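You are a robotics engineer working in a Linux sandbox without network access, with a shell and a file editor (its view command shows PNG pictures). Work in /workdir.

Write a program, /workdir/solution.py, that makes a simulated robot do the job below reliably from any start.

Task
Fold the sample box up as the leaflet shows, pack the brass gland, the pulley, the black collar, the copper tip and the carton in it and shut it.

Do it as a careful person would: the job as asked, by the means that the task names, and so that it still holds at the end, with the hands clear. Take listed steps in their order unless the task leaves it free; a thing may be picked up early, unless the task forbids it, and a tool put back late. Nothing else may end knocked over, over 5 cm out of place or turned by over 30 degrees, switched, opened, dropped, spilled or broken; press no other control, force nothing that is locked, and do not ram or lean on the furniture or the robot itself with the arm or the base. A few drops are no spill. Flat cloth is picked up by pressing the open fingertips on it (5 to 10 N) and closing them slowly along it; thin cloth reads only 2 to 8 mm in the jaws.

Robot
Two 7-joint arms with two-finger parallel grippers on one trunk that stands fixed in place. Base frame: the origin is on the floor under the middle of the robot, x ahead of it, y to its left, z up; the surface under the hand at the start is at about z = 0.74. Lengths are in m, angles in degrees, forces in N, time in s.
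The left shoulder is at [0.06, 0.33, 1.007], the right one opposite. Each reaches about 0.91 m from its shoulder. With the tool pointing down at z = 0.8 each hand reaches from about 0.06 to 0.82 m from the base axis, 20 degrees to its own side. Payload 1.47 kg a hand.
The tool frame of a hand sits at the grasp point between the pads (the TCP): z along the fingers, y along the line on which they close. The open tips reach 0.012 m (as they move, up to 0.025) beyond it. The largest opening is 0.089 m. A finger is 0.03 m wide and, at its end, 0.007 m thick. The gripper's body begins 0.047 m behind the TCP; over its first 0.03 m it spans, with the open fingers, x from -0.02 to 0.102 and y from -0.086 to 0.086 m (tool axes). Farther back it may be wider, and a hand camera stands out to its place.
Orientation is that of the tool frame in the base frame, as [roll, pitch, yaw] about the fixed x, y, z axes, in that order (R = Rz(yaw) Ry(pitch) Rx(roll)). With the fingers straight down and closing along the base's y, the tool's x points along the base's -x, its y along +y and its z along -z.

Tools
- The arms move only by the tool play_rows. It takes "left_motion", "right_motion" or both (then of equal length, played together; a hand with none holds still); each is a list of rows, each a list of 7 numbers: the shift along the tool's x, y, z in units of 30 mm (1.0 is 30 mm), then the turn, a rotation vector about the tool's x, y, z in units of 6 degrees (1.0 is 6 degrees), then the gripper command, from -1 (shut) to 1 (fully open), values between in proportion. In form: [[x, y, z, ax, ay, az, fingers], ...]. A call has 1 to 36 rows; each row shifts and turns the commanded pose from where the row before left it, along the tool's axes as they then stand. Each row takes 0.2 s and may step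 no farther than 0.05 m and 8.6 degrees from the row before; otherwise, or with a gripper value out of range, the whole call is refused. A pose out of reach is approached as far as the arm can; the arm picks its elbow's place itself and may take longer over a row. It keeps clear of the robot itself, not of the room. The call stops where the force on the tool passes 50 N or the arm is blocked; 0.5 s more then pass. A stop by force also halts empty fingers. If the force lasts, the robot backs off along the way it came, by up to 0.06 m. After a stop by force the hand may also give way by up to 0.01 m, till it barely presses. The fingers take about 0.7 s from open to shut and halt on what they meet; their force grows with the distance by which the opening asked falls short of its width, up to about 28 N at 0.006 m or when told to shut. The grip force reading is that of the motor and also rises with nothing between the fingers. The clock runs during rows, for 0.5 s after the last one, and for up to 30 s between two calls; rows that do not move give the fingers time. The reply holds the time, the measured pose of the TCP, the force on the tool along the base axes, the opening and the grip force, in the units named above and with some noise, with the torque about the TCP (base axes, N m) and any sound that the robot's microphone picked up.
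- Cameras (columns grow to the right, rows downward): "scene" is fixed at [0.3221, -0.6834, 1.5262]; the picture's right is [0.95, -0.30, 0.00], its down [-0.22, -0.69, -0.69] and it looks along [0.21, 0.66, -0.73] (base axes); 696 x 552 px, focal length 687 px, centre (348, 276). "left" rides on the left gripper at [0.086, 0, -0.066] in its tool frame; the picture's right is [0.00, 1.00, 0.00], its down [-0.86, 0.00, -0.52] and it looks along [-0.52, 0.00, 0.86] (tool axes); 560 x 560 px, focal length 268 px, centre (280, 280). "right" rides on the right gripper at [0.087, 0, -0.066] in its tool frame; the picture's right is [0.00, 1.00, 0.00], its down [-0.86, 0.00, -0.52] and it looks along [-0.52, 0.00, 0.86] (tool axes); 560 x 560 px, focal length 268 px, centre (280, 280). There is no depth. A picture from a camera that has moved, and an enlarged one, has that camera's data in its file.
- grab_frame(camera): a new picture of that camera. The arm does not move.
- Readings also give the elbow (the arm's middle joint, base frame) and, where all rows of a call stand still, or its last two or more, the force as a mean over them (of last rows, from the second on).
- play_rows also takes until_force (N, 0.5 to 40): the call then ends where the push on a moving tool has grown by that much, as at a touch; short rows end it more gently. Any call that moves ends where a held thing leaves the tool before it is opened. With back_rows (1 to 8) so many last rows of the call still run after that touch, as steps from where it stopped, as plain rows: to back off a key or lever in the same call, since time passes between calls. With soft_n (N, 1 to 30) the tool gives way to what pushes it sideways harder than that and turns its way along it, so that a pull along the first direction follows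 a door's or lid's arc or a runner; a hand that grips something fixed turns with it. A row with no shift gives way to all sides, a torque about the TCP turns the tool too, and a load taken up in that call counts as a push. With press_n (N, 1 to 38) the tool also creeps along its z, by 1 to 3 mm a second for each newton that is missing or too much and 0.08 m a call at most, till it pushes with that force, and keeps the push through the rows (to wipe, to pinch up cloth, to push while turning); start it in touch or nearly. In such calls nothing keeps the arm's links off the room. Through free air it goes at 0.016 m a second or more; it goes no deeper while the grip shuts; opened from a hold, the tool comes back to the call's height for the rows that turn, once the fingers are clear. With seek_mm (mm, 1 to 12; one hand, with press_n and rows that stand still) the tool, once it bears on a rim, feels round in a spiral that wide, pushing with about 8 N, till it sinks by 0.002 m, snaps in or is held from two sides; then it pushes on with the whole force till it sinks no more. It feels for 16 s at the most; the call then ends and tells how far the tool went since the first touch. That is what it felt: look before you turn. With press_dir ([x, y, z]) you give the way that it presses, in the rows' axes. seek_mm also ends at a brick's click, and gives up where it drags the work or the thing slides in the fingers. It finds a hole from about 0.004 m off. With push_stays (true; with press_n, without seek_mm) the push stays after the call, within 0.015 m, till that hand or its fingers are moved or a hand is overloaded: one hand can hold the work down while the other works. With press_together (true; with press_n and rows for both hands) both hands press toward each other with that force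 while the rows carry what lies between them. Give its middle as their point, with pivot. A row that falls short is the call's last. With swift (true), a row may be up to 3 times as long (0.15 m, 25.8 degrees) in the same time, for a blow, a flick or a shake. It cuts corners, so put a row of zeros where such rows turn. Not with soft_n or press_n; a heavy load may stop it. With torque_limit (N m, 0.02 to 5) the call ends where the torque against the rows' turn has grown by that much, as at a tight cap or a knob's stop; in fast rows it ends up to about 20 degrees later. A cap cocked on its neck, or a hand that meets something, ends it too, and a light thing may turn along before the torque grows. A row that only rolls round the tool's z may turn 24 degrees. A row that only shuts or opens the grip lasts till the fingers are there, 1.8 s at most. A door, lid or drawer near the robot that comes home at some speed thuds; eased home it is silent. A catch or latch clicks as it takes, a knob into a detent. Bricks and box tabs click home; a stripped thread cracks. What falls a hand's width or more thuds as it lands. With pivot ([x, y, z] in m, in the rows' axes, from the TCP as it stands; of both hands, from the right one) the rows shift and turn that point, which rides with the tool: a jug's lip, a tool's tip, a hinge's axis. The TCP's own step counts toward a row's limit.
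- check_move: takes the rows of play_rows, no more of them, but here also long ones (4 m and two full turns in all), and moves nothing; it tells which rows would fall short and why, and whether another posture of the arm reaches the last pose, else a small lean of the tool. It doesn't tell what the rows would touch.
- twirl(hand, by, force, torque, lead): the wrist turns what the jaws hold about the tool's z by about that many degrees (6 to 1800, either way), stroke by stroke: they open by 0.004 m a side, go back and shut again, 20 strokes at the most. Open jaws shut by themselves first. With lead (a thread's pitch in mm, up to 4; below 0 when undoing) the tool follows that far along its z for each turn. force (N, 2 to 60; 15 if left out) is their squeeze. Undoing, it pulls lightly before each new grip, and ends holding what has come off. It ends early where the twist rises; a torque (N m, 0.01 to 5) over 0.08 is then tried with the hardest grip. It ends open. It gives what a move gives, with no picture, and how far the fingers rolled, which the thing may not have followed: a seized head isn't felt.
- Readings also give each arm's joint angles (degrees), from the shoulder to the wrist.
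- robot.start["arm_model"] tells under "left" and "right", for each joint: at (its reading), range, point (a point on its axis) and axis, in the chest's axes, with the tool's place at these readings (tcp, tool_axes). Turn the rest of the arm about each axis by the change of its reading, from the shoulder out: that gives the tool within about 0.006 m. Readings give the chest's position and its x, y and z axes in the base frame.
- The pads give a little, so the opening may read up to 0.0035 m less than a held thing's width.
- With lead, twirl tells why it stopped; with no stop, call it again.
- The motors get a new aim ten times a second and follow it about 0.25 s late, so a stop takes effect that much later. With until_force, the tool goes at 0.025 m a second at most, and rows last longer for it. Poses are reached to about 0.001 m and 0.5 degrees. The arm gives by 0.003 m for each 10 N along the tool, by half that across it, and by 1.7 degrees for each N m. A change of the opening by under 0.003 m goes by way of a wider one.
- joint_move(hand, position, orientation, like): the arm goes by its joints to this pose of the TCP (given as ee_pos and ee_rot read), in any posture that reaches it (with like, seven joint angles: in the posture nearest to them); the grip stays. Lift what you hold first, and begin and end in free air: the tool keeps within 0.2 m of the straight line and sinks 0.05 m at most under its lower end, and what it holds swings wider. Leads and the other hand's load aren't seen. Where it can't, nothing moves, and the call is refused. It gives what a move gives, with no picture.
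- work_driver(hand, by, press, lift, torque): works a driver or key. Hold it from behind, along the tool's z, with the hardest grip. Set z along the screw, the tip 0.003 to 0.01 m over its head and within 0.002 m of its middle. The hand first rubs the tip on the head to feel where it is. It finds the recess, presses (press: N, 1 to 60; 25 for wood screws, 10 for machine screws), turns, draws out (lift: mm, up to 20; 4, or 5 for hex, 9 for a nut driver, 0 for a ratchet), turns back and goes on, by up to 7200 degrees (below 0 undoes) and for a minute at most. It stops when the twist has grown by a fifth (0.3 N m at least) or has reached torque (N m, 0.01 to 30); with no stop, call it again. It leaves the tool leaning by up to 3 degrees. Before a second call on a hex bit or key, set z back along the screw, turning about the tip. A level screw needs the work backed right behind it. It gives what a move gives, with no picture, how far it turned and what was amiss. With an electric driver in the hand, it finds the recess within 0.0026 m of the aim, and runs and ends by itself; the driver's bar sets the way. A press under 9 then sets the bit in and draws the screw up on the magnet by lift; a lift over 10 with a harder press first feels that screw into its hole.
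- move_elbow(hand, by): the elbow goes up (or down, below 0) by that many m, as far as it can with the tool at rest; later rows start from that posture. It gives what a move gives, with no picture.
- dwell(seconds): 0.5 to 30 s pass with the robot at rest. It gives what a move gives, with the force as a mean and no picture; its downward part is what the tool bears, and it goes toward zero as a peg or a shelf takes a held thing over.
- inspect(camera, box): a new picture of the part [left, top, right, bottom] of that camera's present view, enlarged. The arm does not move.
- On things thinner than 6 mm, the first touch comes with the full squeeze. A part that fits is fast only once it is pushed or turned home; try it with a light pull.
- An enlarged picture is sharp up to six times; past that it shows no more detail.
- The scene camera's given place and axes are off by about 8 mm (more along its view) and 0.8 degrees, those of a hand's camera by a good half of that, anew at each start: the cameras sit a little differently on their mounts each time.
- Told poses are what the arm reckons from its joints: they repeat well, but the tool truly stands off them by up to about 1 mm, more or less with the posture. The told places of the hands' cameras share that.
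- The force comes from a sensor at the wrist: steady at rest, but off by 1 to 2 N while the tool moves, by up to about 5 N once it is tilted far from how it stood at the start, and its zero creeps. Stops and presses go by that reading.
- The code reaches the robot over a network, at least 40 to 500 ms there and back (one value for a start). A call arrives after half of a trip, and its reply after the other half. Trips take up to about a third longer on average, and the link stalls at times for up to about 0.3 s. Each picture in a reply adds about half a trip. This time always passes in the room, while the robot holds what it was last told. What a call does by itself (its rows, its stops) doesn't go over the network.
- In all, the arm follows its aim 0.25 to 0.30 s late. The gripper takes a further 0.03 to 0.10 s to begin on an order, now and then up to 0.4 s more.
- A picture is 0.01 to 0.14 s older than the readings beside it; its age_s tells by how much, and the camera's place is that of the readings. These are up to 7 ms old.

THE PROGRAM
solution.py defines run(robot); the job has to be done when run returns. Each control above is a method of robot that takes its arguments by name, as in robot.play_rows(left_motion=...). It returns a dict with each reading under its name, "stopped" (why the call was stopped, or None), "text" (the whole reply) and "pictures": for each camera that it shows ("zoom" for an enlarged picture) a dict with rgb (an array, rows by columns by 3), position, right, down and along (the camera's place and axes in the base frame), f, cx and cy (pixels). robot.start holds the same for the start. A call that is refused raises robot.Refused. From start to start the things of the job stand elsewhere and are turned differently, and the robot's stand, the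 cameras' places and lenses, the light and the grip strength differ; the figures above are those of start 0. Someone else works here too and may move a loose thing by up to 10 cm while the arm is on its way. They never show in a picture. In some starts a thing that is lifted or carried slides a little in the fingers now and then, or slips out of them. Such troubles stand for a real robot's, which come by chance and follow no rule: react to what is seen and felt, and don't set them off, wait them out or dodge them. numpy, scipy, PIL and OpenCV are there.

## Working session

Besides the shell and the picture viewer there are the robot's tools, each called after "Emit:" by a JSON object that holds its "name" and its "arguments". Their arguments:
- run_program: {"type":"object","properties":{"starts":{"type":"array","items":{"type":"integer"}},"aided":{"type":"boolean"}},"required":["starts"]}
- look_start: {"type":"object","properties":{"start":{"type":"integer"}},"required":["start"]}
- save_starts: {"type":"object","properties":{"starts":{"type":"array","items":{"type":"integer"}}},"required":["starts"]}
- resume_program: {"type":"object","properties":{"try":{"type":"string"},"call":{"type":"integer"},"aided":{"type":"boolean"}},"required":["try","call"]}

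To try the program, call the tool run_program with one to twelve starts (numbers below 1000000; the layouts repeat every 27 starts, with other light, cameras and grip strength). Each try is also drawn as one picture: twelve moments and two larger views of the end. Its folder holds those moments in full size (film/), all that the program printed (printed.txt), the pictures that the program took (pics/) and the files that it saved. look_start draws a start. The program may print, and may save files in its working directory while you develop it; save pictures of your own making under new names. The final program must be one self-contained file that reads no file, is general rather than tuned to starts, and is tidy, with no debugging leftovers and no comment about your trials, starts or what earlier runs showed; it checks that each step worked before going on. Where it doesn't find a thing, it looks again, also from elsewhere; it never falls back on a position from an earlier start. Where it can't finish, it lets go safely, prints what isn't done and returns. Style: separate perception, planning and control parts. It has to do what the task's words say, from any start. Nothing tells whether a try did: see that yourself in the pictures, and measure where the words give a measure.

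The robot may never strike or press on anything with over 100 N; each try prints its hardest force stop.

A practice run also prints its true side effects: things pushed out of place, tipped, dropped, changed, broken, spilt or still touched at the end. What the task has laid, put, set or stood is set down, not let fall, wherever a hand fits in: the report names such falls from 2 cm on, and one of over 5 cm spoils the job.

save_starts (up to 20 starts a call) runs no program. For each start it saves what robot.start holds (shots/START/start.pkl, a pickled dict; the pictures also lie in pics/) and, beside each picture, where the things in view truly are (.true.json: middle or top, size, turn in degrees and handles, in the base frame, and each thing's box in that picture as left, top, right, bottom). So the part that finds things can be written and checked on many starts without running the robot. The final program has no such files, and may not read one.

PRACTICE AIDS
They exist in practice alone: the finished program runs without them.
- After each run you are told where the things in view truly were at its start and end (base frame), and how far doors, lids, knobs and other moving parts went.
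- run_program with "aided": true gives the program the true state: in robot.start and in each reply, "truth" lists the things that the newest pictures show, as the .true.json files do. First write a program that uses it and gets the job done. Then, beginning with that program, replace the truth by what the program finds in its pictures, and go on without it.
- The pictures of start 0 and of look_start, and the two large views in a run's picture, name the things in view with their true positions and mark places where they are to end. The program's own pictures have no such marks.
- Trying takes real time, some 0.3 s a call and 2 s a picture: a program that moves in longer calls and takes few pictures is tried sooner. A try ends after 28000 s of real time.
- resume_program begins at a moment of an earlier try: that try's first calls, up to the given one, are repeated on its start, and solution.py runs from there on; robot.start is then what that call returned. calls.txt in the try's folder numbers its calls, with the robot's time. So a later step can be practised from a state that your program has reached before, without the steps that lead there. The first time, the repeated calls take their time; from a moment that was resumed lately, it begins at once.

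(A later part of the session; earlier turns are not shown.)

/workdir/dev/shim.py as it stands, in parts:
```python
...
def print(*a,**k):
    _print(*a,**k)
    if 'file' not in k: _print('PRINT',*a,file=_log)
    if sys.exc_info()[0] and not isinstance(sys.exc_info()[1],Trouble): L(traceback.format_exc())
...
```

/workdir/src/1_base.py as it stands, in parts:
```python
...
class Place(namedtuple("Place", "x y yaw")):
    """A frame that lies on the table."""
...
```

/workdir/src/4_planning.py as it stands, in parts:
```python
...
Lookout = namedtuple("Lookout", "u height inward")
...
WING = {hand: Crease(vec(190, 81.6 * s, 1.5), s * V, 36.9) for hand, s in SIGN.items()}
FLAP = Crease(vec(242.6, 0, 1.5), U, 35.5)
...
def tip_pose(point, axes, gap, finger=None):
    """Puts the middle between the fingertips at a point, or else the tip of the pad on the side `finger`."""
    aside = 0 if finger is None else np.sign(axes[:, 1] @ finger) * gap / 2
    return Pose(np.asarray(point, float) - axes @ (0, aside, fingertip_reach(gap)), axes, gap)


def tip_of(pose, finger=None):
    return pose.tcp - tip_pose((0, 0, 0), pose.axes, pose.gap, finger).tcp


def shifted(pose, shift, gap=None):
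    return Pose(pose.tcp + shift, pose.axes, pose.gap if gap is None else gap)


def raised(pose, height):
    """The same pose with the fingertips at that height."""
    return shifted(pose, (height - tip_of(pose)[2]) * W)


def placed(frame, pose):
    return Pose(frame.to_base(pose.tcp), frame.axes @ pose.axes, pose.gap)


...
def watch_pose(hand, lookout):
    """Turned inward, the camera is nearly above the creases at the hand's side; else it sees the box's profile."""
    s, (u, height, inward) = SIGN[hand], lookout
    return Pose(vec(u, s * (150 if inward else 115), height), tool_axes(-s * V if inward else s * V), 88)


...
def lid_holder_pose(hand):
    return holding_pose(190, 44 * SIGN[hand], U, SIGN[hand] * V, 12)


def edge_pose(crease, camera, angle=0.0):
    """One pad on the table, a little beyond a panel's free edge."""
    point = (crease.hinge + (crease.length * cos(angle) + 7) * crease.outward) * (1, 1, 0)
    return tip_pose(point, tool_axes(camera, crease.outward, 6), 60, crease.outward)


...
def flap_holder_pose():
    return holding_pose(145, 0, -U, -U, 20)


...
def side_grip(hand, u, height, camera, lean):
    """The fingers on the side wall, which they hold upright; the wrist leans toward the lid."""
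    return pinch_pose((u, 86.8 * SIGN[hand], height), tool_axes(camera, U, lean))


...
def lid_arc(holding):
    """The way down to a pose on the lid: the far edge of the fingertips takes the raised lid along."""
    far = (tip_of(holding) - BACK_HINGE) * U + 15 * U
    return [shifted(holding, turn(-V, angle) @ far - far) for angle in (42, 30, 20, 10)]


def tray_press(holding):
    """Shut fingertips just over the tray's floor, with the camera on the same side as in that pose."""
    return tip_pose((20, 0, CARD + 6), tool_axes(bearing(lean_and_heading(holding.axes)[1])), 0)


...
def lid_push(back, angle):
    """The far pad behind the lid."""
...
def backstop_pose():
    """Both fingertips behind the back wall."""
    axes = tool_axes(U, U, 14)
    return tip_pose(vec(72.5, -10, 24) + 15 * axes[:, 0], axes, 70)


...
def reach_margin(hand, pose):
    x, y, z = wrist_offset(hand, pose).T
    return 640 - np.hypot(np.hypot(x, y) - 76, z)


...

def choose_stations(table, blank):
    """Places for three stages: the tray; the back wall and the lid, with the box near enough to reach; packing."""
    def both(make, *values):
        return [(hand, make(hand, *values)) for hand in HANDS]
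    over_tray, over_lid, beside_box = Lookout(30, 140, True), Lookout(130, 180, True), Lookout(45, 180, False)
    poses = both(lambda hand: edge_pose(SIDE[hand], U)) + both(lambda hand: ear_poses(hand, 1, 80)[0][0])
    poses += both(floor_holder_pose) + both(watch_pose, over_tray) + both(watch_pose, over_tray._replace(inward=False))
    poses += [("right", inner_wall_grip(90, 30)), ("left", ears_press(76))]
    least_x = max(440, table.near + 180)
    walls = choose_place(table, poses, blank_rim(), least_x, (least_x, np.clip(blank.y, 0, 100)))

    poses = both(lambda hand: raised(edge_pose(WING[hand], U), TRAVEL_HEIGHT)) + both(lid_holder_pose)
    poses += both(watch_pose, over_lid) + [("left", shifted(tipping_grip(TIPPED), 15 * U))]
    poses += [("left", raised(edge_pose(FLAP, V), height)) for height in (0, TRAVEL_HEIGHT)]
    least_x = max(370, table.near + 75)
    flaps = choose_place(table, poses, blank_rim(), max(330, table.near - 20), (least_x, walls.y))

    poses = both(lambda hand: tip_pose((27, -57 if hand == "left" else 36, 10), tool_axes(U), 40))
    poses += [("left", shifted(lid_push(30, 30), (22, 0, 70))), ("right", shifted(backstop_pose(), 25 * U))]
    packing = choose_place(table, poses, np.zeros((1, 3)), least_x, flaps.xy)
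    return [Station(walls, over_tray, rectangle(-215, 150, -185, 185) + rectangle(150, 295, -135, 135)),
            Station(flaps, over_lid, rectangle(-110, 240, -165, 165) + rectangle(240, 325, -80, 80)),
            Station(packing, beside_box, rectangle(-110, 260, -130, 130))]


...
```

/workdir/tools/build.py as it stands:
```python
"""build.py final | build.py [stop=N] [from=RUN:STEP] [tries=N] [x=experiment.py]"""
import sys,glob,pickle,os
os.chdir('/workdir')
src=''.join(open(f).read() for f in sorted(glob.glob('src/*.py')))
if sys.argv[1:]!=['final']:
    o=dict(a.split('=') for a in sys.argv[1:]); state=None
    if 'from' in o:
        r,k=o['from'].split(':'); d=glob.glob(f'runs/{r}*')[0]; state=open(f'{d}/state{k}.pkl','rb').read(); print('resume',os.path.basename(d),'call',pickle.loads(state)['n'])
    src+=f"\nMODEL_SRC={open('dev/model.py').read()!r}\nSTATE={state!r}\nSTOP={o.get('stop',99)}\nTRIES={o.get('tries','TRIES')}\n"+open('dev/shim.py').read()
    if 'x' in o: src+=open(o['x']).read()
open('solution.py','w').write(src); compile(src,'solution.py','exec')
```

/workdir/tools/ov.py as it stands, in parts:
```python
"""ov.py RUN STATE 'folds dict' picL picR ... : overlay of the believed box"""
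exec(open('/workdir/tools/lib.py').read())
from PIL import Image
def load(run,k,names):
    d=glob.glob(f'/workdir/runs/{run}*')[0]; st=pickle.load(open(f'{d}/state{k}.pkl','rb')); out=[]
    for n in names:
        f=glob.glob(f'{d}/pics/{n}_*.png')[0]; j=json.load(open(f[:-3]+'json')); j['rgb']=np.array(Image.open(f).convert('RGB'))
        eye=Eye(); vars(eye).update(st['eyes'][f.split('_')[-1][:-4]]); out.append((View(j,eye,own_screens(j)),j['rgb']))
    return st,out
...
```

Emit:
{"name": "run_program", "arguments": {"starts": [26,20,21,22,23,24,25], "aided": true}}

```text
start 26: the program ran to its end; ended at 23 s after 13 calls; force stops 0; side effects: none; picture: runs/103_start26/film.png
truly, at the start (base frame, m): sample box middle [0.543, -0.082, 0.741], turned -69.0 degrees; brass gland middle [0.575, 0.136, 0.753], turned -2.0 degrees; sample box inside top [0.544, -0.081, 0.743], turned -69.0 degrees; pulley middle [0.639, 0.248, 0.75], turned -28.0 degrees; black collar middle [0.672, 0.139, 0.749], turned 113.0 degrees; copper tip middle [0.51, -0.294, 0.755], turned -1.0 degrees; carton middle [0.702, -0.254, 0.751], turned -69.0 degrees; sample box left side middle [0.503, 0.02, 0.741], turned to 0.0 degrees (shut 90.0, open 0.0); sample box inner wall middle [0.409, -0.133, 0.741], turned to -0.0 degrees (shut 90.0, open 0.0); sample box wall top middle [0.433, -0.124, 0.741], turned to -0.0 degrees (shut 90.0, open 0.0); sample box left front ear middle [0.416, -0.014, 0.741], turned to -0.0 degrees (shut 90.0, open 0.0); sample box front wall middle [0.457, -0.115, 0.741], turned to -0.0 degrees (shut 90.0, open 0.0); sample box left back ear middle [0.589, 0.053, 0.741], turned to 0.0 degrees (shut 90.0, open 0.0); sample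 box right front ear middle [0.494, -0.217, 0.741], turned to -0.0 degrees (shut 90.0, open 0.0); sample box left lid wing middle [0.676, 0.076, 0.741], turned to 0.0 degrees (shut 90.0, open 0.0); sample box right side middle [0.582, -0.184, 0.741], turned to 0.0 degrees (shut 90.0, open 0.0)
truly, at the end (base frame, m): sample box middle [0.543, -0.082, 0.741], turned -69.0 degrees; brass gland middle [0.575, 0.136, 0.753], turned -2.0 degrees; sample box inside top [0.544, -0.081, 0.743], turned -69.0 degrees; pulley middle [0.639, 0.248, 0.75], turned -28.0 degrees; black collar middle [0.672, 0.139, 0.749], turned 113.0 degrees; copper tip middle [0.51, -0.294, 0.755], turned -1.0 degrees; carton middle [0.702, -0.254, 0.751], turned -69.0 degrees; sample box right side middle [0.582, -0.184, 0.741], turned to 0.0 degrees (shut 90.0, open 0.0); sample box right front ear middle [0.494, -0.217, 0.741], turned to -0.0 degrees (shut 90.0, open 0.0); sample box left back ear middle [0.589, 0.053, 0.741], turned to 0.0 degrees (shut 90.0, open 0.0); sample box left side middle [0.503, 0.02, 0.741], turned to 0.0 degrees (shut 90.0, open 0.0); sample box front wall middle [0.457, -0.115, 0.741], turned to -0.0 degrees (shut 90.0, open 0.0); sample box wall top middle [0.433, -0.124, 0.741], turned to -0.0 degrees (shut 90.0, open 0.0); sample box right back ear middle [0.667, -0.15, 0.741], turned to 0.0 degrees (shut 90.0, open 0.0); sample box left lid wing middle [0.676, 0.076, 0.741], turned to 0.0 degrees (shut 90.0, open 0.0); sample box inner wall middle [0.409, -0.133, 0.741], turned to -0.0 degrees (shut 90.0, open 0.0)
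truly, parts that move: sample box left side turns from 90 (shut) to 0 (open) degrees: 0 at the start, 0 to 0 on the way, 0 at the end; sample box inner wall turns from 90 (shut) to 0 (open) degrees: -0 at the start, -0 to -0 on the way, -0 at the end; sample box wall top turns from 90 (shut) to 0 (open) degrees: -0 at the start, -0 to -0 on the way, -0 at the end; sample box left front ear turns from 90 (shut) to 0 (open) degrees: -0 at the start, -0 to -0 on the way, -0 at the end; sample box front wall turns from 90 (shut) to 0 (open) degrees: -0 at the start, -0 to -0 on the way, -0 at the end; sample box left back ear turns from 90 (shut) to 0 (open) degrees: 0 at the start, 0 to 0 on the way, 0 at the end; sample box right front ear turns from 90 (shut) to 0 (open) degrees: -0 at the start, -0 to -0 on the way, -0 at the end; sample box left lid wing turns from 90 (shut) to 0 (open) degrees: 0 at the start, 0 to 0 on the way, 0 at the end
reached 1

start 20: the program ran to its end; ended at 20 s after 13 calls; force stops 0; side effects: none; picture: runs/103_start20/film.png
truly, at the start (base frame, m): sample box middle [0.46, 0.094, 0.741], turned -61.0 degrees; brass gland middle [0.471, 0.378, 0.753], turned 68.0 degrees; sample box inside top [0.461, 0.095, 0.743], turned -61.0 degrees; pulley middle [0.315, 0.247, 0.75], turned -7.0 degrees; black collar middle [0.52, 0.296, 0.749], turned -111.0 degrees; copper tip middle [0.392, -0.175, 0.755], turned 2.0 degrees; carton middle [0.347, -0.244, 0.751], turned -57.0 degrees; sample box right front ear middle [0.429, -0.047, 0.741], turned to -0.0 degrees (shut 90.0, open 0.0); sample box right side middle [0.512, -0.002, 0.741], turned to 0.0 degrees (shut 90.0, open 0.0); sample box left side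 middle [0.407, 0.19, 0.741], turned to 0.0 degrees (shut 90.0, open 0.0); sample box left back ear middle [0.487, 0.233, 0.741], turned to 0.0 degrees (shut 90.0, open 0.0); sample box wall top middle [0.357, 0.037, 0.741], turned to -0.0 degrees (shut 90.0, open 0.0); sample box front wall middle [0.379, 0.05, 0.741], turned to -0.0 degrees (shut 90.0, open 0.0); sample box inner wall middle [0.334, 0.025, 0.741], turned to 0.0 degrees (shut 90.0, open 0.0); sample box left front ear middle [0.325, 0.144, 0.741], turned to -0.0 degrees (shut 90.0, open 0.0); sample box right back ear middle [0.592, 0.042, 0.741], turned to 0.0 degrees (shut 90.0, open 0.0)
truly, at the end (base frame, m): sample box middle [0.46, 0.094, 0.741], turned -61.0 degrees; brass gland middle [0.471, 0.378, 0.753], turned 68.0 degrees; sample box inside top [0.461, 0.095, 0.743], turned -61.0 degrees; pulley middle [0.315, 0.247, 0.75], turned -7.0 degrees; black collar middle [0.52, 0.296, 0.749], turned -111.0 degrees; copper tip middle [0.392, -0.175, 0.755], turned 2.0 degrees; carton middle [0.347, -0.244, 0.751], turned -57.0 degrees; sample box right side middle [0.512, -0.002, 0.741], turned to 0.0 degrees (shut 90.0, open 0.0); sample box left back ear middle [0.487, 0.233, 0.741], turned to 0.0 degrees (shut 90.0, open 0.0); sample box left lid wing middle [0.571, 0.268, 0.741], turned to 0.0 degrees (shut 90.0, open 0.0); sample box right front ear middle [0.429, -0.047, 0.741], turned to -0.0 degrees (shut 90.0, open 0.0); sample box right back ear middle [0.592, 0.042, 0.741], turned to 0.0 degrees (shut 90.0, open 0.0); sample box left side middle [0.407, 0.19, 0.741], turned to 0.0 degrees (shut 90.0, open 0.0); sample box back wall middle [0.54, 0.138, 0.741], turned to -0.0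 degrees (shut 90.0, open 0.0); sample box lid middle [0.616, 0.18, 0.741], turned to -0.0 degrees (shut 90.0, open 0.0); sample box front wall middle [0.379, 0.05, 0.741], turned to -0.0 degrees (shut 90.0, open 0.0)
truly, parts that move: sample box right front ear turns from 90 (shut) to 0 (open) degrees: -0 at the start, -0 to -0 on the way, -0 at the end; sample box right side turns from 90 (shut) to 0 (open) degrees: 0 at the start, 0 to 0 on the way, 0 at the end; sample box left side turns from 90 (shut) to 0 (open) degrees: 0 at the start, 0 to 0 on the way, 0 at the end; sample box left back ear turns from 90 (shut) to 0 (open) degrees: 0 at the start, 0 to 0 on the way, 0 at the end; sample box wall top turns from 90 (shut) to 0 (open) degrees: -0 at the start, -0 to -0 on the way, -0 at the end; sample box front wall turns from 90 (shut) to 0 (open) degrees: -0 at the start, -0 to -0 on the way, -0 at the end; sample box inner wall turns from 90 (shut) to 0 (open) degrees: 0 at the start, 0 to 0 on the way, 0 at the end; sample box left front ear turns from 90 (shut) to 0 (open) degrees: -0 at the start, -0 to -0 on the way, -0 at the end
reached 1

start 21: the program ran to its end; ended at 29 s after 14 calls; force stops 0; side effects: none; picture: runs/103_start21/film.png
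truly, at the start (base frame, m): sample box middle [0.374, 0.108, 0.741], turned -114.0 degrees; brass gland middle [0.588, 0.232, 0.753], turned -80.0 degrees; sample box inside top [0.376, 0.107, 0.743], turned -114.0 degrees; pulley middle [0.307, 0.31, 0.75], turned -35.0 degrees; black collar middle [0.384, 0.278, 0.749], turned -109.0 degrees; copper tip middle [0.458, -0.208, 0.755], turned -133.0 degrees; carton middle [0.411, -0.132, 0.751], turned -159.0 degrees; sample box right lid wing middle [0.498, -0.057, 0.741], turned to 0.0 degrees (shut 90.0, open 0.0); sample box right back ear middle [0.412, -0.029, 0.741], turned to 0.0 degrees (shut 90.0, open 0.0); sample box lid middle [0.537, 0.034, 0.741], turned to -0.0 degrees (shut 90.0, open 0.0); sample box back wall middle [0.458, 0.07, 0.741], turned to -0.0 degrees (shut 90.0, open 0.0); sample box right side middle [0.329, 0.008, 0.741], turned to 0.0 degrees (shut 90.0, open 0.0); sample box lid flap middle [0.611, 0.0, 0.741], turned to 0.0 degrees (shut 90.0, open 0.0); sample box left lid wing middle [0.58, 0.123, 0.741], turned to 0.0 degrees (shut 90.0, open 0.0); sample box left back ear middle [0.502, 0.169, 0.741], turned to 0.0 degrees (shut 90.0, open 0.0); sample box right front ear middle [0.243, 0.048, 0.741], turned to -0.0 degrees (shut 90.0, open 0.0)
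truly, at the end (base frame, m): sample box middle [0.374, 0.108, 0.741], turned -114.0 degrees; brass gland middle [0.588, 0.232, 0.753], turned -80.0 degrees; sample box inside top [0.376, 0.107, 0.743], turned -114.0 degrees; pulley middle [0.307, 0.31, 0.75], turned -35.0 degrees; black collar middle [0.384, 0.278, 0.749], turned -109.0 degrees; copper tip middle [0.458, -0.208, 0.755], turned -133.0 degrees; carton middle [0.411, -0.132, 0.751], turned -159.0 degrees; sample box left side middle [0.419, 0.207, 0.741], turned to 0.0 degrees (shut 90.0, open 0.0); sample box right back ear middle [0.412, -0.029, 0.741], turned to 0.0 degrees (shut 90.0, open 0.0); sample box right lid wing middle [0.498, -0.057, 0.741], turned to 0.0 degrees (shut 90.0, open 0.0); sample box left back ear middle [0.502, 0.169, 0.741], turned to 0.0 degrees (shut 90.0, open 0.0); sample box left front ear middle [0.334, 0.246, 0.741], turned to -0.0 degrees (shut 90.0, open 0.0); sample box right side middle [0.329, 0.008, 0.741], turned to 0.0 degrees (shut 90.0, open 0.0); sample box back wall middle [0.458, 0.07, 0.741], turned to -0.0 degrees (shut 90.0, open 0.0); sample box lid middle [0.537, 0.034, 0.741], turned to -0.0 degrees (shut 90.0, open 0.0); sample box front wall middle [0.291, 0.146, 0.741], turned to -0.0 degrees (shut 90.0, open 0.0)
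truly, parts that move: sample box right lid wing turns from 90 (shut) to 0 (open) degrees: 0 at the start, 0 to 0 on the way, 0 at the end; sample box right back ear turns from 90 (shut) to 0 (open) degrees: 0 at the start, 0 to 0 on the way, 0 at the end; sample box lid turns from 90 (shut) to 0 (open) degrees: -0 at the start, -0 to -0 on the way, -0 at the end; sample box back wall turns from 90 (shut) to 0 (open) degrees: -0 at the start, -0 to -0 on the way, -0 at the end; sample box right side turns from 90 (shut) to 0 (open) degrees: 0 at the start, 0 to 0 on the way, 0 at the end; sample box lid flap turns from 90 (shut) to 0 (open) degrees: 0 at the start, 0 to 0 on the way, 0 at the end; sample box left lid wing turns from 90 (shut) to 0 (open) degrees: 0 at the start, 0 to 0 on the way, 0 at the end; sample box left back ear turns from 90 (shut) to 0 (open) degrees: 0 at the start, 0 to 0 on the way, 0 at the end
reached 1

start 22: the program ran to its end; ended at 25 s after 13 calls; force stops 0; side effects: none; picture: runs/103_start22/film.png
truly, at the start (base frame, m): sample box middle [0.528, -0.121, 0.741], turned -102.0 degrees; brass gland middle [0.421, 0.077, 0.753], turned -97.0 degrees; sample box inside top [0.529, -0.121, 0.743], turned -102.0 degrees; pulley middle [0.647, 0.125, 0.75], turned -114.0 degrees; black collar middle [0.482, 0.089, 0.749], turned 19.0 degrees; copper tip middle [0.329, -0.311, 0.755], turned 137.0 degrees; carton middle [0.548, -0.294, 0.751], turned -49.0 degrees; sample box left front ear middle [0.458, 0.005, 0.741], turned to -0.0 degrees (shut 90.0, open 0.0); sample box left side middle [0.551, -0.014, 0.741], turned to 0.0 degrees (shut 90.0, open 0.0); sample box right front ear middle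 [0.413, -0.208, 0.741], turned to -0.0 degrees (shut 90.0, open 0.0); sample box right side middle [0.505, -0.228, 0.741], turned to 0.0 degrees (shut 90.0, open 0.0); sample box wall top middle [0.413, -0.096, 0.741], turned to -0.0 degrees (shut 90.0, open 0.0); sample box inner wall middle [0.388, -0.091, 0.741], turned to 0.0 degrees (shut 90.0, open 0.0); sample box front wall middle [0.438, -0.102, 0.741], turned to -0.0 degrees (shut 90.0, open 0.0); sample box left back ear middle [0.64, -0.033, 0.741], turned to 0.0 degrees (shut 90.0, open 0.0); sample box right back ear middle [0.594, -0.246, 0.741], turned to 0.0 degrees (shut 90.0, open 0.0)
truly, at the end (base frame, m): sample box middle [0.528, -0.121, 0.741], turned -102.0 degrees; brass gland middle [0.421, 0.077, 0.753], turned -97.0 degrees; sample box inside top [0.529, -0.121, 0.743], turned -102.0 degrees; pulley middle [0.647, 0.125, 0.75], turned -114.0 degrees; black collar middle [0.482, 0.089, 0.749], turned 19.0 degrees; carton middle [0.548, -0.294, 0.751], turned -49.0 degrees; sample box left side middle [0.551, -0.014, 0.741], turned to 0.0 degrees (shut 90.0, open 0.0); sample box right side middle [0.505, -0.228, 0.741], turned to 0.0 degrees (shut 90.0, open 0.0); sample box right back ear middle [0.594, -0.246, 0.741], turned to 0.0 degrees (shut 90.0, open 0.0); sample box left front ear middle [0.458, 0.005, 0.741], turned to -0.0 degrees (shut 90.0, open 0.0); sample box left back ear middle [0.64, -0.033, 0.741], turned to 0.0 degrees (shut 90.0, open 0.0); sample box right front ear middle [0.413, -0.208, 0.741], turned to -0.0 degrees (shut 90.0, open 0.0); sample box back wall middle [0.618, -0.14, 0.741], turned to -0.0 degrees (shut 90.0, open 0.0); sample box right lid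 wing middle [0.684, -0.255, 0.741], turned to 0.0 degrees (shut 90.0, open 0.0); sample box front wall middle [0.438, -0.102, 0.741], turned to -0.0 degrees (shut 90.0, open 0.0); sample box wall top middle [0.413, -0.096, 0.741], turned to -0.0 degrees (shut 90.0, open 0.0)
truly, parts that move: sample box left front ear turns from 90 (shut) to 0 (open) degrees: -0 at the start, -0 to -0 on the way, -0 at the end; sample box left side turns from 90 (shut) to 0 (open) degrees: 0 at the start, 0 to 0 on the way, 0 at the end; sample box right front ear turns from 90 (shut) to 0 (open) degrees: -0 at the start, -0 to -0 on the way, -0 at the end; sample box right side turns from 90 (shut) to 0 (open) degrees: 0 at the start, 0 to 0 on the way, 0 at the end; sample box wall top turns from 90 (shut) to 0 (open) degrees: -0 at the start, -0 to -0 on the way, -0 at the end; sample box inner wall turns from 90 (shut) to 0 (open) degrees: 0 at the start, 0 to 0 on the way, 0 at the end; sample box front wall turns from 90 (shut) to 0 (open) degrees: -0 at the start, -0 to -0 on the way, -0 at the end; sample box left back ear turns from 90 (shut) to 0 (open) degrees: 0 at the start, 0 to 0 on the way, 0 at the end
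reached 1

start 23: the program ran to its end; ended at 20 s after 13 calls; force stops 0; side effects: none; picture: runs/103_start23/film.png
truly, at the start (base frame, m): sample box middle [0.427, 0.049, 0.741], turned -85.0 degrees; brass gland middle [0.462, 0.221, 0.753], turned 151.0 degrees; sample box inside top [0.429, 0.049, 0.743], turned -85.0 degrees; pulley middle [0.614, 0.413, 0.75], turned 28.0 degrees; black collar middle [0.469, 0.287, 0.749], turned 161.0 degrees; copper tip middle [0.501, -0.152, 0.755], turned -5.0 degrees; carton middle [0.424, -0.178, 0.751], turned -61.0 degrees; sample box right side middle [0.437, -0.059, 0.741], turned to 0.0 degrees (shut 90.0, open 0.0); sample box right front ear middle [0.343, -0.067, 0.741], turned to -0.0 degrees (shut 90.0, open 0.0); sample box front wall middle [0.336, 0.041, 0.741], turned to -0.0 degrees (shut 90.0, open 0.0); sample box wall top middle [0.31, 0.039, 0.741], turned to -0.0 degrees (shut 90.0, open 0.0); sample box inner wall middle [0.285, 0.037, 0.741], turned to -0.0 degrees (shut 90.0, open 0.0); sample box right back ear middle [0.527, -0.051, 0.741], turned to 0.0 degrees (shut 90.0, open 0.0); sample box back wall middle [0.519, 0.057, 0.741], turned to -0.0 degrees (shut 90.0, open 0.0); sample box left side middle [0.418, 0.158, 0.741], turned to 0.0 degrees (shut 90.0, open 0.0); sample box left front ear middle [0.324, 0.15, 0.741], turned to -0.0 degrees (shut 90.0, open 0.0)
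truly, at the end (base frame, m): sample box middle [0.427, 0.049, 0.741], turned -85.0 degrees; brass gland middle [0.462, 0.221, 0.753], turned 151.0 degrees; sample box inside top [0.429, 0.049, 0.743], turned -85.0 degrees; pulley middle [0.614, 0.413, 0.75], turned 28.0 degrees; black collar middle [0.469, 0.287, 0.749], turned 161.0 degrees; copper tip middle [0.501, -0.152, 0.755], turned -5.0 degrees; carton middle [0.424, -0.178, 0.751], turned -61.0 degrees; sample box left back ear middle [0.509, 0.166, 0.741], turned to 0.0 degrees (shut 90.0, open 0.0); sample box right back ear middle [0.527, -0.051, 0.741], turned to 0.0 degrees (shut 90.0, open 0.0); sample box right side middle [0.437, -0.059, 0.741], turned to 0.0 degrees (shut 90.0, open 0.0); sample box left side middle [0.418, 0.158, 0.741], turned to 0.0 degrees (shut 90.0, open 0.0); sample box left lid wing middle [0.599, 0.163, 0.741], turned to 0.0 degrees (shut 90.0, open 0.0); sample box back wall middle [0.519, 0.057, 0.741], turned to -0.0 degrees (shut 90.0, open 0.0); sample box right lid wing middle [0.616, -0.034, 0.741], turned to 0.0 degrees (shut 90.0, open 0.0); sample box right front ear middle [0.343, -0.067, 0.741], turned to -0.0 degrees (shut 90.0, open 0.0); sample box left front ear middle [0.324, 0.15, 0.741], turned to -0.0 degrees (shut 90.0, open 0.0)
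truly, parts that move: sample box right side turns from 90 (shut) to 0 (open) degrees: 0 at the start, 0 to 0 on the way, 0 at the end; sample box right front ear turns from 90 (shut) to 0 (open) degrees: -0 at the start, -0 to -0 on the way, -0 at the end; sample box front wall turns from 90 (shut) to 0 (open) degrees: -0 at the start, -0 to -0 on the way, -0 at the end; sample box wall top turns from 90 (shut) to 0 (open) degrees: -0 at the start, -0 to -0 on the way, -0 at the end; sample box inner wall turns from 90 (shut) to 0 (open) degrees: -0 at the start, -0 to -0 on the way, -0 at the end; sample box right back ear turns from 90 (shut) to 0 (open) degrees: 0 at the start, 0 to 0 on the way, 0 at the end; sample box back wall turns from 90 (shut) to 0 (open) degrees: -0 at the start, -0 to -0 on the way, -0 at the end; sample box left side turns from 90 (shut) to 0 (open) degrees: 0 at the start, 0 to 0 on the way, 0 at the end
reached 1

start 24: the program ran to its end; ended at 22 s after 13 calls; force stops 0; side effects: none; picture: runs/103_start24/film.png
truly, at the start (base frame, m): sample box middle [0.479, 0.084, 0.741], turned -94.0 degrees; brass gland middle [0.559, 0.3, 0.753], turned -44.0 degrees; sample box inside top [0.48, 0.084, 0.743], turned -94.0 degrees; pulley middle [0.472, 0.294, 0.75], turned -71.0 degrees; black collar middle [0.707, 0.25, 0.749], turned -16.0 degrees; copper tip middle [0.561, -0.126, 0.755], turned -62.0 degrees; carton middle [0.431, -0.266, 0.751], turned 39.0 degrees; sample box right side middle [0.472, -0.025, 0.741], turned to 0.0 degrees (shut 90.0, open 0.0); sample box right front ear middle [0.378, -0.019, 0.741], turned to -0.0 degrees (shut 90.0, open 0.0); sample box right back ear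 middle [0.563, -0.03, 0.741], turned to 0.0 degrees (shut 90.0, open 0.0); sample box left front ear middle [0.392, 0.199, 0.741], turned to -0.0 degrees (shut 90.0, open 0.0); sample box left side middle [0.486, 0.193, 0.741], turned to 0.0 degrees (shut 90.0, open 0.0); sample box front wall middle [0.387, 0.09, 0.741], turned to -0.0 degrees (shut 90.0, open 0.0); sample box wall top middle [0.361, 0.092, 0.741], turned to -0.0 degrees (shut 90.0, open 0.0); sample box inner wall middle [0.336, 0.093, 0.741], turned to -0.0 degrees (shut 90.0, open 0.0); sample box right lid wing middle [0.653, -0.026, 0.741], turned to 0.0 degrees (shut 90.0, open 0.0)
truly, at the end (base frame, m): sample box middle [0.479, 0.084, 0.741], turned -94.0 degrees; brass gland middle [0.559, 0.3, 0.753], turned -44.0 degrees; sample box inside top [0.48, 0.084, 0.743], turned -94.0 degrees; pulley middle [0.472, 0.294, 0.75], turned -71.0 degrees; black collar middle [0.707, 0.25, 0.749], turned -16.0 degrees; copper tip middle [0.561, -0.126, 0.755], turned -62.0 degrees; sample box right back ear middle [0.563, -0.03, 0.741], turned to 0.0 degrees (shut 90.0, open 0.0); sample box left back ear middle [0.577, 0.187, 0.741], turned to 0.0 degrees (shut 90.0, open 0.0); sample box left side middle [0.486, 0.193, 0.741], turned to 0.0 degrees (shut 90.0, open 0.0); sample box right side middle [0.472, -0.025, 0.741], turned to 0.0 degrees (shut 90.0, open 0.0); sample box right lid wing middle [0.653, -0.026, 0.741], turned to 0.0 degrees (shut 90.0, open 0.0); sample box back wall middle [0.57, 0.078, 0.741], turned to -0.0 degrees (shut 90.0, open 0.0); sample box left lid wing middle [0.666, 0.171, 0.741], turned to 0.0 degrees (shut 90.0, open 0.0); sample box left front ear middle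 [0.392, 0.199, 0.741], turned to -0.0 degrees (shut 90.0, open 0.0); sample box right front ear middle [0.378, -0.019, 0.741], turned to -0.0 degrees (shut 90.0, open 0.0); sample box lid middle [0.657, 0.073, 0.741], turned to -0.0 degrees (shut 90.0, open 0.0)
truly, parts that move: sample box right side turns from 90 (shut) to 0 (open) degrees: 0 at the start, 0 to 0 on the way, 0 at the end; sample box right front ear turns from 90 (shut) to 0 (open) degrees: -0 at the start, -0 to -0 on the way, -0 at the end; sample box right back ear turns from 90 (shut) to 0 (open) degrees: 0 at the start, 0 to 0 on the way, 0 at the end; sample box left front ear turns from 90 (shut) to 0 (open) degrees: -0 at the start, -0 to -0 on the way, -0 at the end; sample box left side turns from 90 (shut) to 0 (open) degrees: 0 at the start, 0 to 0 on the way, 0 at the end; sample box front wall turns from 90 (shut) to 0 (open) degrees: -0 at the start, -0 to -0 on the way, -0 at the end; sample box wall top turns from 90 (shut) to 0 (open) degrees: -0 at the start, -0 to -0 on the way, -0 at the end; sample box inner wall turns from 90 (shut) to 0 (open) degrees: -0 at the start, -0 to -0 on the way, -0 at the end
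reached 1

start 25: the program ran to its end; ended at 34 s after 18 calls; force stops 0; side effects: none; picture: runs/103_start25/film.png
truly, at the start (base frame, m): sample box middle [0.507, 0.029, 0.741], turned -74.0 degrees; brass gland middle [0.596, 0.378, 0.753], turned 12.0 degrees; sample box inside top [0.509, 0.029, 0.743], turned -74.0 degrees; pulley middle [0.466, 0.364, 0.75], turned -18.0 degrees; black collar middle [0.51, 0.197, 0.749], turned 59.0 degrees; copper tip middle [0.607, -0.204, 0.755], turned 66.0 degrees; carton middle [0.43, -0.337, 0.751], turned -23.0 degrees; sample box left side middle [0.477, 0.134, 0.741], turned to 0.0 degrees (shut 90.0, open 0.0); sample box left back ear middle [0.565, 0.159, 0.741], turned to 0.0 degrees (shut 90.0, open 0.0); sample box left front ear middle [0.386, 0.107, 0.741], turned to -0.0 degrees (shut 90.0, open 0.0); sample box right front ear middle [0.447, -0.102, 0.741], turned to -0.0 degrees (shut 90.0, open 0.0); sample box left lid wing middle [0.654, 0.174, 0.741], turned to 0.0 degrees (shut 90.0, open 0.0); sample box right side middle [0.538, -0.076, 0.741], turned to 0.0 degrees (shut 90.0, open 0.0); sample box back wall middle [0.595, 0.054, 0.741], turned to -0.0 degrees (shut 90.0, open 0.0); sample box wall top middle [0.394, -0.004, 0.741], turned to -0.0 degrees (shut 90.0, open 0.0); sample box inner wall middle [0.37, -0.011, 0.741], turned to 0.0 degrees (shut 90.0, open 0.0)
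truly, at the end (base frame, m): sample box middle [0.507, 0.029, 0.741], turned -74.0 degrees; brass gland middle [0.596, 0.378, 0.753], turned 12.0 degrees; sample box inside top [0.509, 0.029, 0.743], turned -74.0 degrees; pulley middle [0.466, 0.364, 0.75], turned -18.0 degrees; black collar middle [0.51, 0.197, 0.749], turned 59.0 degrees; copper tip middle [0.607, -0.204, 0.755], turned 66.0 degrees; carton middle [0.43, -0.337, 0.751], turned -23.0 degrees; sample box right side middle [0.538, -0.076, 0.741], turned to 0.0 degrees (shut 90.0, open 0.0); sample box left back ear middle [0.565, 0.159, 0.741], turned to 0.0 degrees (shut 90.0, open 0.0); sample box left side middle [0.477, 0.134, 0.741], turned to 0.0 degrees (shut 90.0, open 0.0); sample box right back ear middle [0.625, -0.051, 0.741], turned to 0.0 degrees (shut 90.0, open 0.0); sample box right front ear middle [0.447, -0.102, 0.741], turned to -0.0 degrees (shut 90.0, open 0.0); sample box left lid wing middle [0.654, 0.174, 0.741], turned to 0.0 degrees (shut 90.0, open 0.0); sample box back wall middle [0.595, 0.054, 0.741], turned to -0.0 degrees (shut 90.0, open 0.0); sample box front wall middle [0.419, 0.003, 0.741], turned to -0.0 degrees (shut 90.0, open 0.0); sample box left front ear middle [0.386, 0.107, 0.741], turned to -0.0 degrees (shut 90.0, open 0.0)
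truly, parts that move: sample box left side turns from 90 (shut) to 0 (open) degrees: 0 at the start, 0 to 0 on the way, 0 at the end; sample box left back ear turns from 90 (shut) to 0 (open) degrees: 0 at the start, 0 to 0 on the way, 0 at the end; sample box left front ear turns from 90 (shut) to 0 (open) degrees: -0 at the start, -0 to -0 on the way, -0 at the end; sample box right front ear turns from 90 (shut) to 0 (open) degrees: -0 at the start, -0 to -0 on the way, -0 at the end; sample box left lid wing turns from 90 (shut) to 0 (open) degrees: 0 at the start, 0 to 0 on the way, 0 at the end; sample box right side turns from 90 (shut) to 0 (open) degrees: 0 at the start, 0 to 0 on the way, 0 at the end; sample box back wall turns from 90 (shut) to 0 (open) degrees: -0 at the start, -0 to -0 on the way, -0 at the end; sample box wall top turns from 90 (shut) to 0 (open) degrees: -0 at the start, -0 to -0 on the way, -0 at the end
reached 1
```

```bash
cd /workdir; for s in 20 21 22 23 24 25 26; do echo $s $(grep "   table" runs/103_start$s/log.txt | sed 's/array//g' | cut -c1-260); done; cat > /tmp/r.py <<'E'
exec(open('/workdir/tools/lib.py').read())
st=pickle.load(open('/workdir/runs/103_start26/state1.pkl','rb'))
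S=[Place(*s[0]) for s in st['stations']]
def show(pl,lst):
    print(pl)
    for n,h,p in lst: print('   ',n,h,round(reach_margin(h,placed(pl,p))),tip_of(p))
for pl in (S[1],):
  hl=flap_holder_pose()
  show(pl,[('flaphold','right',hl),('arc0','right',lid_arc(hl)[0]),('arc0 up','right',raised(lid_arc(hl)[0],150)),('traypress','right',raised(tray_press(hl),135)),('hl135','right',raised(hl,135)),
   ('lidhold','right',lid_holder_pose('right')),('up','right',raised(lid_arc(lid_holder_pose('right'))[0],150)),('up135','right',raised(lid_holder_pose('right'),135)),
   ('standby','right',tip_pose((150,-130,130),hl.axes,0)),('watch','right',watch_pose('right',Lookout(130,180,True))),
   ('wing','right',raised(edge_pose(WING['right'],U),150)),('wing0','right',edge_pose(WING['right'],U)),('flap','left',raised(edge_pose(FLAP,V),150)),('flap0','left',edge_pose(FLAP,V))])
for pl in (S[2],S[2]._replace(x=S[2].x-35)):
  w=lid_push(28,28)
  show(pl,[('stand','left',tip_pose((150,130,130),w.axes,70)),('190','left',raised(tip_pose((150,130,130),w.axes,70),190)),('190b','left',raised(shifted(w,22*U),190)),('135','left',raised(shifted(w,22*U),135)),('w14','left',shifted(w,14*U)),('w','left',w)]
   +[(f'a{a}','left',lid_push(np.interp(a,(28,97),(28,89)),a)) for a in (40,50,60,70,80,100)]
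   +[('side','right',side_grip('right',-25,35,U,-45)),('bs','right',shifted(backstop_pose(),(25,0,6))),('bs2','right',shifted(backstop_pose(),(25,-160,45)))])
E
python3 /tmp/r.py
```

```text
20 table [ 232. 908. -596. 692.] stations [([440., 170., 0.]), ([370., 170., 0.]), ([370., 170., 0.])] obst [(([ 552., -572.]), ([876., -64.]))]
21 table [ 232. 908. -600. 692.] stations [([440., 100., 0.]), ([370., 100., 0.]), ([370., 100., 0.])] obst [(([ 636., -576.]), ([ 876., -128.]))]
22 table [ 284. 960. -740. 548.] stations [([464., 0., 0.]), ([360., 0., 0.]), ([370., 0., 0.])] obst [(([ 672., -716.]), ([ 928., -296.]))]
23 table [ 284. 956. -596. 696.] stations [([464., 170., 0.]), ([370., 170., 0.]), ([370., 170., 0.])] obst [(([ 620., -572.]), ([924., -52.])), (([ 816., -148.]), ([924., -24.]))]
24 table [ 332. 1008. -600. 692.] stations [([512., 80., 0.]), ([390., 80., 0.]), ([407., 80., 0.])] obst [(([ 728., -500.]), ([976., -96.]))]
25 table [ 284. 960. -648. 644.] stations [([464., 30., 0.]), ([370., 30., 0.]), ([370., 30., 0.])] obst [(([ 660., -624.]), ([ 928., -176.]))]
26 table [ 432. 1108. -696. 596.] stations [([612., -10., 0.]), ([412., 200., 0.]), ([507., 80., 0.])] obst [(([ 868., -532.]), ([1076., -136.]))]
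Place(x=np.float64(412.0), y=200, yaw=0.0)
    flaphold right 49 [145.    0.   11.1]
    arc0 right 60 [121.7   0.   71.9]
    arc0 up right 47 [121.7   0.  150. ]
    traypress right 52 [ 20.   0. 135.]
    hl135 right 37 [145.   0. 135.]
    lidhold right 24 [190.  -44.    7.1]
    up right 33 [155.1 -44.  150. ]
    up135 right 10 [190. -44. 135.]
    standby right 130 [ 150. -130.  130.]
    watch right 79 [ 130.  -150.   167.5]
    wing right 20 [190.  -95.7 150. ]
    wing0 right 39 [190.  -95.7   3.1]
    flap left 48 [255.3   0.  150. ]
    flap0 left 68 [255.3   0.    3.1]
Place(x=np.float64(507.0), y=80, yaw=0.0)
    stand left 66 [150. 130. 130.]
    190 left 49 [150. 130. 190.]
    190b left -39 [209.4   0.  190. ]
    135 left -26 [209.4   0.  135. ]
    w14 left -9 [201.4   0.   71.6]
    w left 5 [187.4   0.   71.6]
    a40 left 19 [168.    0.  101.1]
    a50 left 34 [147.5   0.  122.3]
    a60 left 51 [123.8   0.  139.7]
    a70 left 71 [ 97.4   0.  152.9]
    a80 left 94 [ 69.3   0.  161.4]
    a100 left 141 [ 14.1   0.  164. ]
    side right 317 [-25.2 -86.8  35.2]
    bs right -25 [112.1 -10.   26.4]
    bs2 right 45 [ 112.1 -170.    65.4]
Place(x=np.float64(472.0), y=80, yaw=0.0)
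    stand left 99 [150. 130. 130.]
    190 left 82 [150. 130. 190.]
    190b left -7 [209.4   0.  190. ]
    135 left 6 [209.4   0.  135. ]
    w14 left 24 [201.4   0.   71.6]
    w left 37 [187.4   0.   71.6]
    a40 left 51 [168.    0.  101.1]
    a50 left 65 [147.5   0.  122.3]
    a60 left 82 [123.8   0.  139.7]
    a70 left 102 [ 97.4   0.  152.9]
    a80 left 124 [ 69.3   0.  161.4]
    a100 left 170 [ 14.1   0.  164. ]
    side right 336 [-25.2 -86.8  35.2]
    bs right 4 [112.1 -10.   26.4]
    bs2 right 78 [ 112.1 -170.    65.4]
```

```bash
cd /workdir; python3 tools/build.py tries=3
```

```text
(no output)
```

Emit:
{"name": "run_program", "arguments": {"starts": [26,24], "aided": true}}

```text
start 26: the program ran to its end; ended at 758 s after 358 calls; force stops 0; side effects: none; picture: runs/104_start26/film.png
truly, at the start (base frame, m): sample box middle [0.543, -0.082, 0.741], turned -69.0 degrees; brass gland middle [0.575, 0.136, 0.753], turned -2.0 degrees; sample box inside top [0.544, -0.081, 0.743], turned -69.0 degrees; pulley middle [0.639, 0.248, 0.75], turned -28.0 degrees; black collar middle [0.672, 0.139, 0.749], turned 113.0 degrees; copper tip middle [0.51, -0.294, 0.755], turned -1.0 degrees; carton middle [0.702, -0.254, 0.751], turned -69.0 degrees; sample box left side middle [0.503, 0.02, 0.741], turned to 0.0 degrees (shut 90.0, open 0.0); sample box inner wall middle [0.409, -0.133, 0.741], turned to -0.0 degrees (shut 90.0, open 0.0); sample box wall top middle [0.433, -0.124, 0.741], turned to -0.0 degrees (shut 90.0, open 0.0); sample box left front ear middle [0.416, -0.014, 0.741], turned to -0.0 degrees (shut 90.0, open 0.0); sample box front wall middle [0.457, -0.115, 0.741], turned to -0.0 degrees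 (shut 90.0, open 0.0); sample box left back ear middle [0.589, 0.053, 0.741], turned to 0.0 degrees (shut 90.0, open 0.0); sample box right front ear middle [0.494, -0.217, 0.741], turned to -0.0 degrees (shut 90.0, open 0.0); sample box left lid wing middle [0.676, 0.076, 0.741], turned to 0.0 degrees (shut 90.0, open 0.0); sample box right side middle [0.582, -0.184, 0.741], turned to 0.0 degrees (shut 90.0, open 0.0)
truly, at the end (base frame, m): sample box middle [0.41, 0.195, 0.741], turned -90.0 degrees; brass gland middle [0.531, 0.418, 0.753], turned -3.0 degrees; sample box inside top [0.412, 0.195, 0.743], turned -90.0 degrees; pulley middle [0.641, 0.418, 0.75], turned -29.0 degrees; black collar middle [0.581, 0.499, 0.749], turned 114.0 degrees; copper tip middle [0.51, -0.294, 0.755], turned -1.0 degrees; carton middle [0.702, -0.254, 0.751], turned -69.0 degrees; sample box left side middle [0.409, 0.282, 0.764], turned to 89.9 degrees (shut 90.0, open 0.0); sample box left front ear middle [0.344, 0.253, 0.764], turned to 89.6 degrees (shut 90.0, open 0.0); sample box wall top middle [0.344, 0.195, 0.787], turned to 83.9 degrees (shut 90.0, open 0.0); sample box left back ear middle [0.474, 0.257, 0.764], turned to 93.0 degrees (shut 90.0, open 0.0); sample box inner wall middle [0.348, 0.195, 0.765], turned to 95.1 degrees (shut 90.0, open 0.0); sample box front wall middle [0.34, 0.195, 0.764], turned to 89.4 degrees (shut 90.0, open 0.0); sample box left lid wing middle [0.572, 0.278, 0.805], turned to 90.8 degrees (shut 90.0, open 0.0); sample box back wall middle [0.499, 0.196, 0.751], turned to 25.5 degrees (shut 90.0, open 0.0); sample box right back ear middle [0.475, 0.134, 0.764], turned to 92.8 degrees (shut 90.0, open 0.0)
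truly, parts that move: sample box left side turns from 90 (shut) to 0 (open) degrees: 0 at the start, 0 to 145.7 on the way, 89.9 at the end; sample box inner wall turns from 90 (shut) to 0 (open) degrees: -0 at the start, -0 to 126.7 on the way, 95.1 at the end; sample box wall top turns from 90 (shut) to 0 (open) degrees: -0 at the start, -0 to 86.4 on the way, 83.9 at the end; sample box left front ear turns from 90 (shut) to 0 (open) degrees: -0 at the start, -24.3 to 172 on the way, 89.6 at the end; sample box front wall turns from 90 (shut) to 0 (open) degrees: -0 at the start, -0.2 to 90.7 on the way, 89.4 at the end; sample box left back ear turns from 90 (shut) to 0 (open) degrees: 0 at the start, -24.2 to 172 on the way, 93 at the end; sample box right front ear turns from 90 (shut) to 0 (open) degrees: -0 at the start, -24.2 to 172 on the way, 89.6 at the end; sample box left lid wing turns from 90 (shut) to 0 (open) degrees: 0 at the start, 0 to 172 on the way, 90.8 at the end
fold the flap: the right hand does not reach a pose
fold the flap: the flap stands at 27 degrees only
fold the flap: the flap stands at 29 degrees only
FAILED at 12 fold the flap

start 24: the program ran to its end; ended at 989 s after 494 calls; force stops 1, the hardest at 57 N; side effects: none; picture: runs/104_start24/film.png
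truly, at the start (base frame, m): sample box middle [0.479, 0.084, 0.741], turned -94.0 degrees; brass gland middle [0.559, 0.3, 0.753], turned -44.0 degrees; sample box inside top [0.48, 0.084, 0.743], turned -94.0 degrees; pulley middle [0.472, 0.294, 0.75], turned -71.0 degrees; black collar middle [0.707, 0.25, 0.749], turned -16.0 degrees; copper tip middle [0.561, -0.126, 0.755], turned -62.0 degrees; carton middle [0.431, -0.266, 0.751], turned 39.0 degrees; sample box right side middle [0.472, -0.025, 0.741], turned to 0.0 degrees (shut 90.0, open 0.0); sample box right front ear middle [0.378, -0.019, 0.741], turned to -0.0 degrees (shut 90.0, open 0.0); sample box right back ear middle [0.563, -0.03, 0.741], turned to 0.0 degrees (shut 90.0, open 0.0); sample box left front ear middle [0.392, 0.199, 0.741], turned to -0.0 degrees (shut 90.0, open 0.0); sample box left side middle [0.486, 0.193, 0.741], turned to 0.0 degrees (shut 90.0, open 0.0); sample box front wall middle [0.387, 0.09, 0.741], turned to -0.0 degrees (shut 90.0, open 0.0); sample box wall top middle [0.361, 0.092, 0.741], turned to -0.0 degrees (shut 90.0, open 0.0); sample box inner wall middle [0.336, 0.093, 0.741], turned to -0.0 degrees (shut 90.0, open 0.0); sample box right lid wing middle [0.653, -0.026, 0.741], turned to 0.0 degrees (shut 90.0, open 0.0)
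truly, at the end (base frame, m): sample box inside top [0.41, 0.08, 0.743], turned -90.0 degrees; sample box left side middle [0.408, 0.167, 0.764], turned to 89.7 degrees (shut 90.0, open 0.0); sample box left lid wing middle [0.413, 0.163, 0.766], turned to 89.3 degrees (shut 90.0, open 0.0); sample box wall top middle [0.342, 0.08, 0.787], turned to 81.5 degrees (shut 90.0, open 0.0); sample box lid middle [0.415, 0.08, 0.783], turned to 95.6 degrees (shut 90.0, open 0.0); sample box inner wall middle [0.346, 0.08, 0.765], turned to 97.5 degrees (shut 90.0, open 0.0); sample box front wall middle [0.339, 0.08, 0.764], turned to 89.4 degrees (shut 90.0, open 0.0); sample box lid flap middle [0.35, 0.08, 0.762], turned to 84.0 degrees (shut 90.0, open 0.0); sample box back wall middle [0.478, 0.08, 0.764], turned to 87.4 degrees (shut 90.0, open 0.0); sample box right side middle [0.408, -0.006, 0.764], turned to 89.7 degrees (shut 90.0, open 0.0); sample box right lid wing middle [0.413, -0.002, 0.766], turned to 89.2 degrees (shut 90.0, open 0.0)
truly, parts that move: sample box right side turns from 90 (shut) to 0 (open) degrees: 0 at the start, 0 to 145.6 on the way, 89.7 at the end; sample box right front ear turns from 90 (shut) to 0 (open) degrees: -0 at the start, -23.7 to 172 on the way, 89.6 at the end; sample box right back ear turns from 90 (shut) to 0 (open) degrees: 0 at the start, -23.7 to 172 on the way, 89.4 at the end; sample box left front ear turns from 90 (shut) to 0 (open) degrees: -0 at the start, -23.9 to 172 on the way, 89.6 at the end; sample box left side turns from 90 (shut) to 0 (open) degrees: 0 at the start, 0 to 145.6 on the way, 89.7 at the end; sample box front wall turns from 90 (shut) to 0 (open) degrees: -0 at the start, -0.2 to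 91.2 on the way, 89.4 at the end; sample box wall top turns from 90 (shut) to 0 (open) degrees: -0 at the start, -0 to 86.2 on the way, 81.5 at the end; sample box inner wall turns from 90 (shut) to 0 (open) degrees: -0 at the start, -0 to 125.7 on the way, 97.5 at the end
lock the front wall: stopped in row 18 (right hand): the force on the tool passed its limit at 57 N (the readings are from after the stop); the commanded pose is now the measured one
pack the copper tip: the copper tip is not in the fingers
reached 20
```

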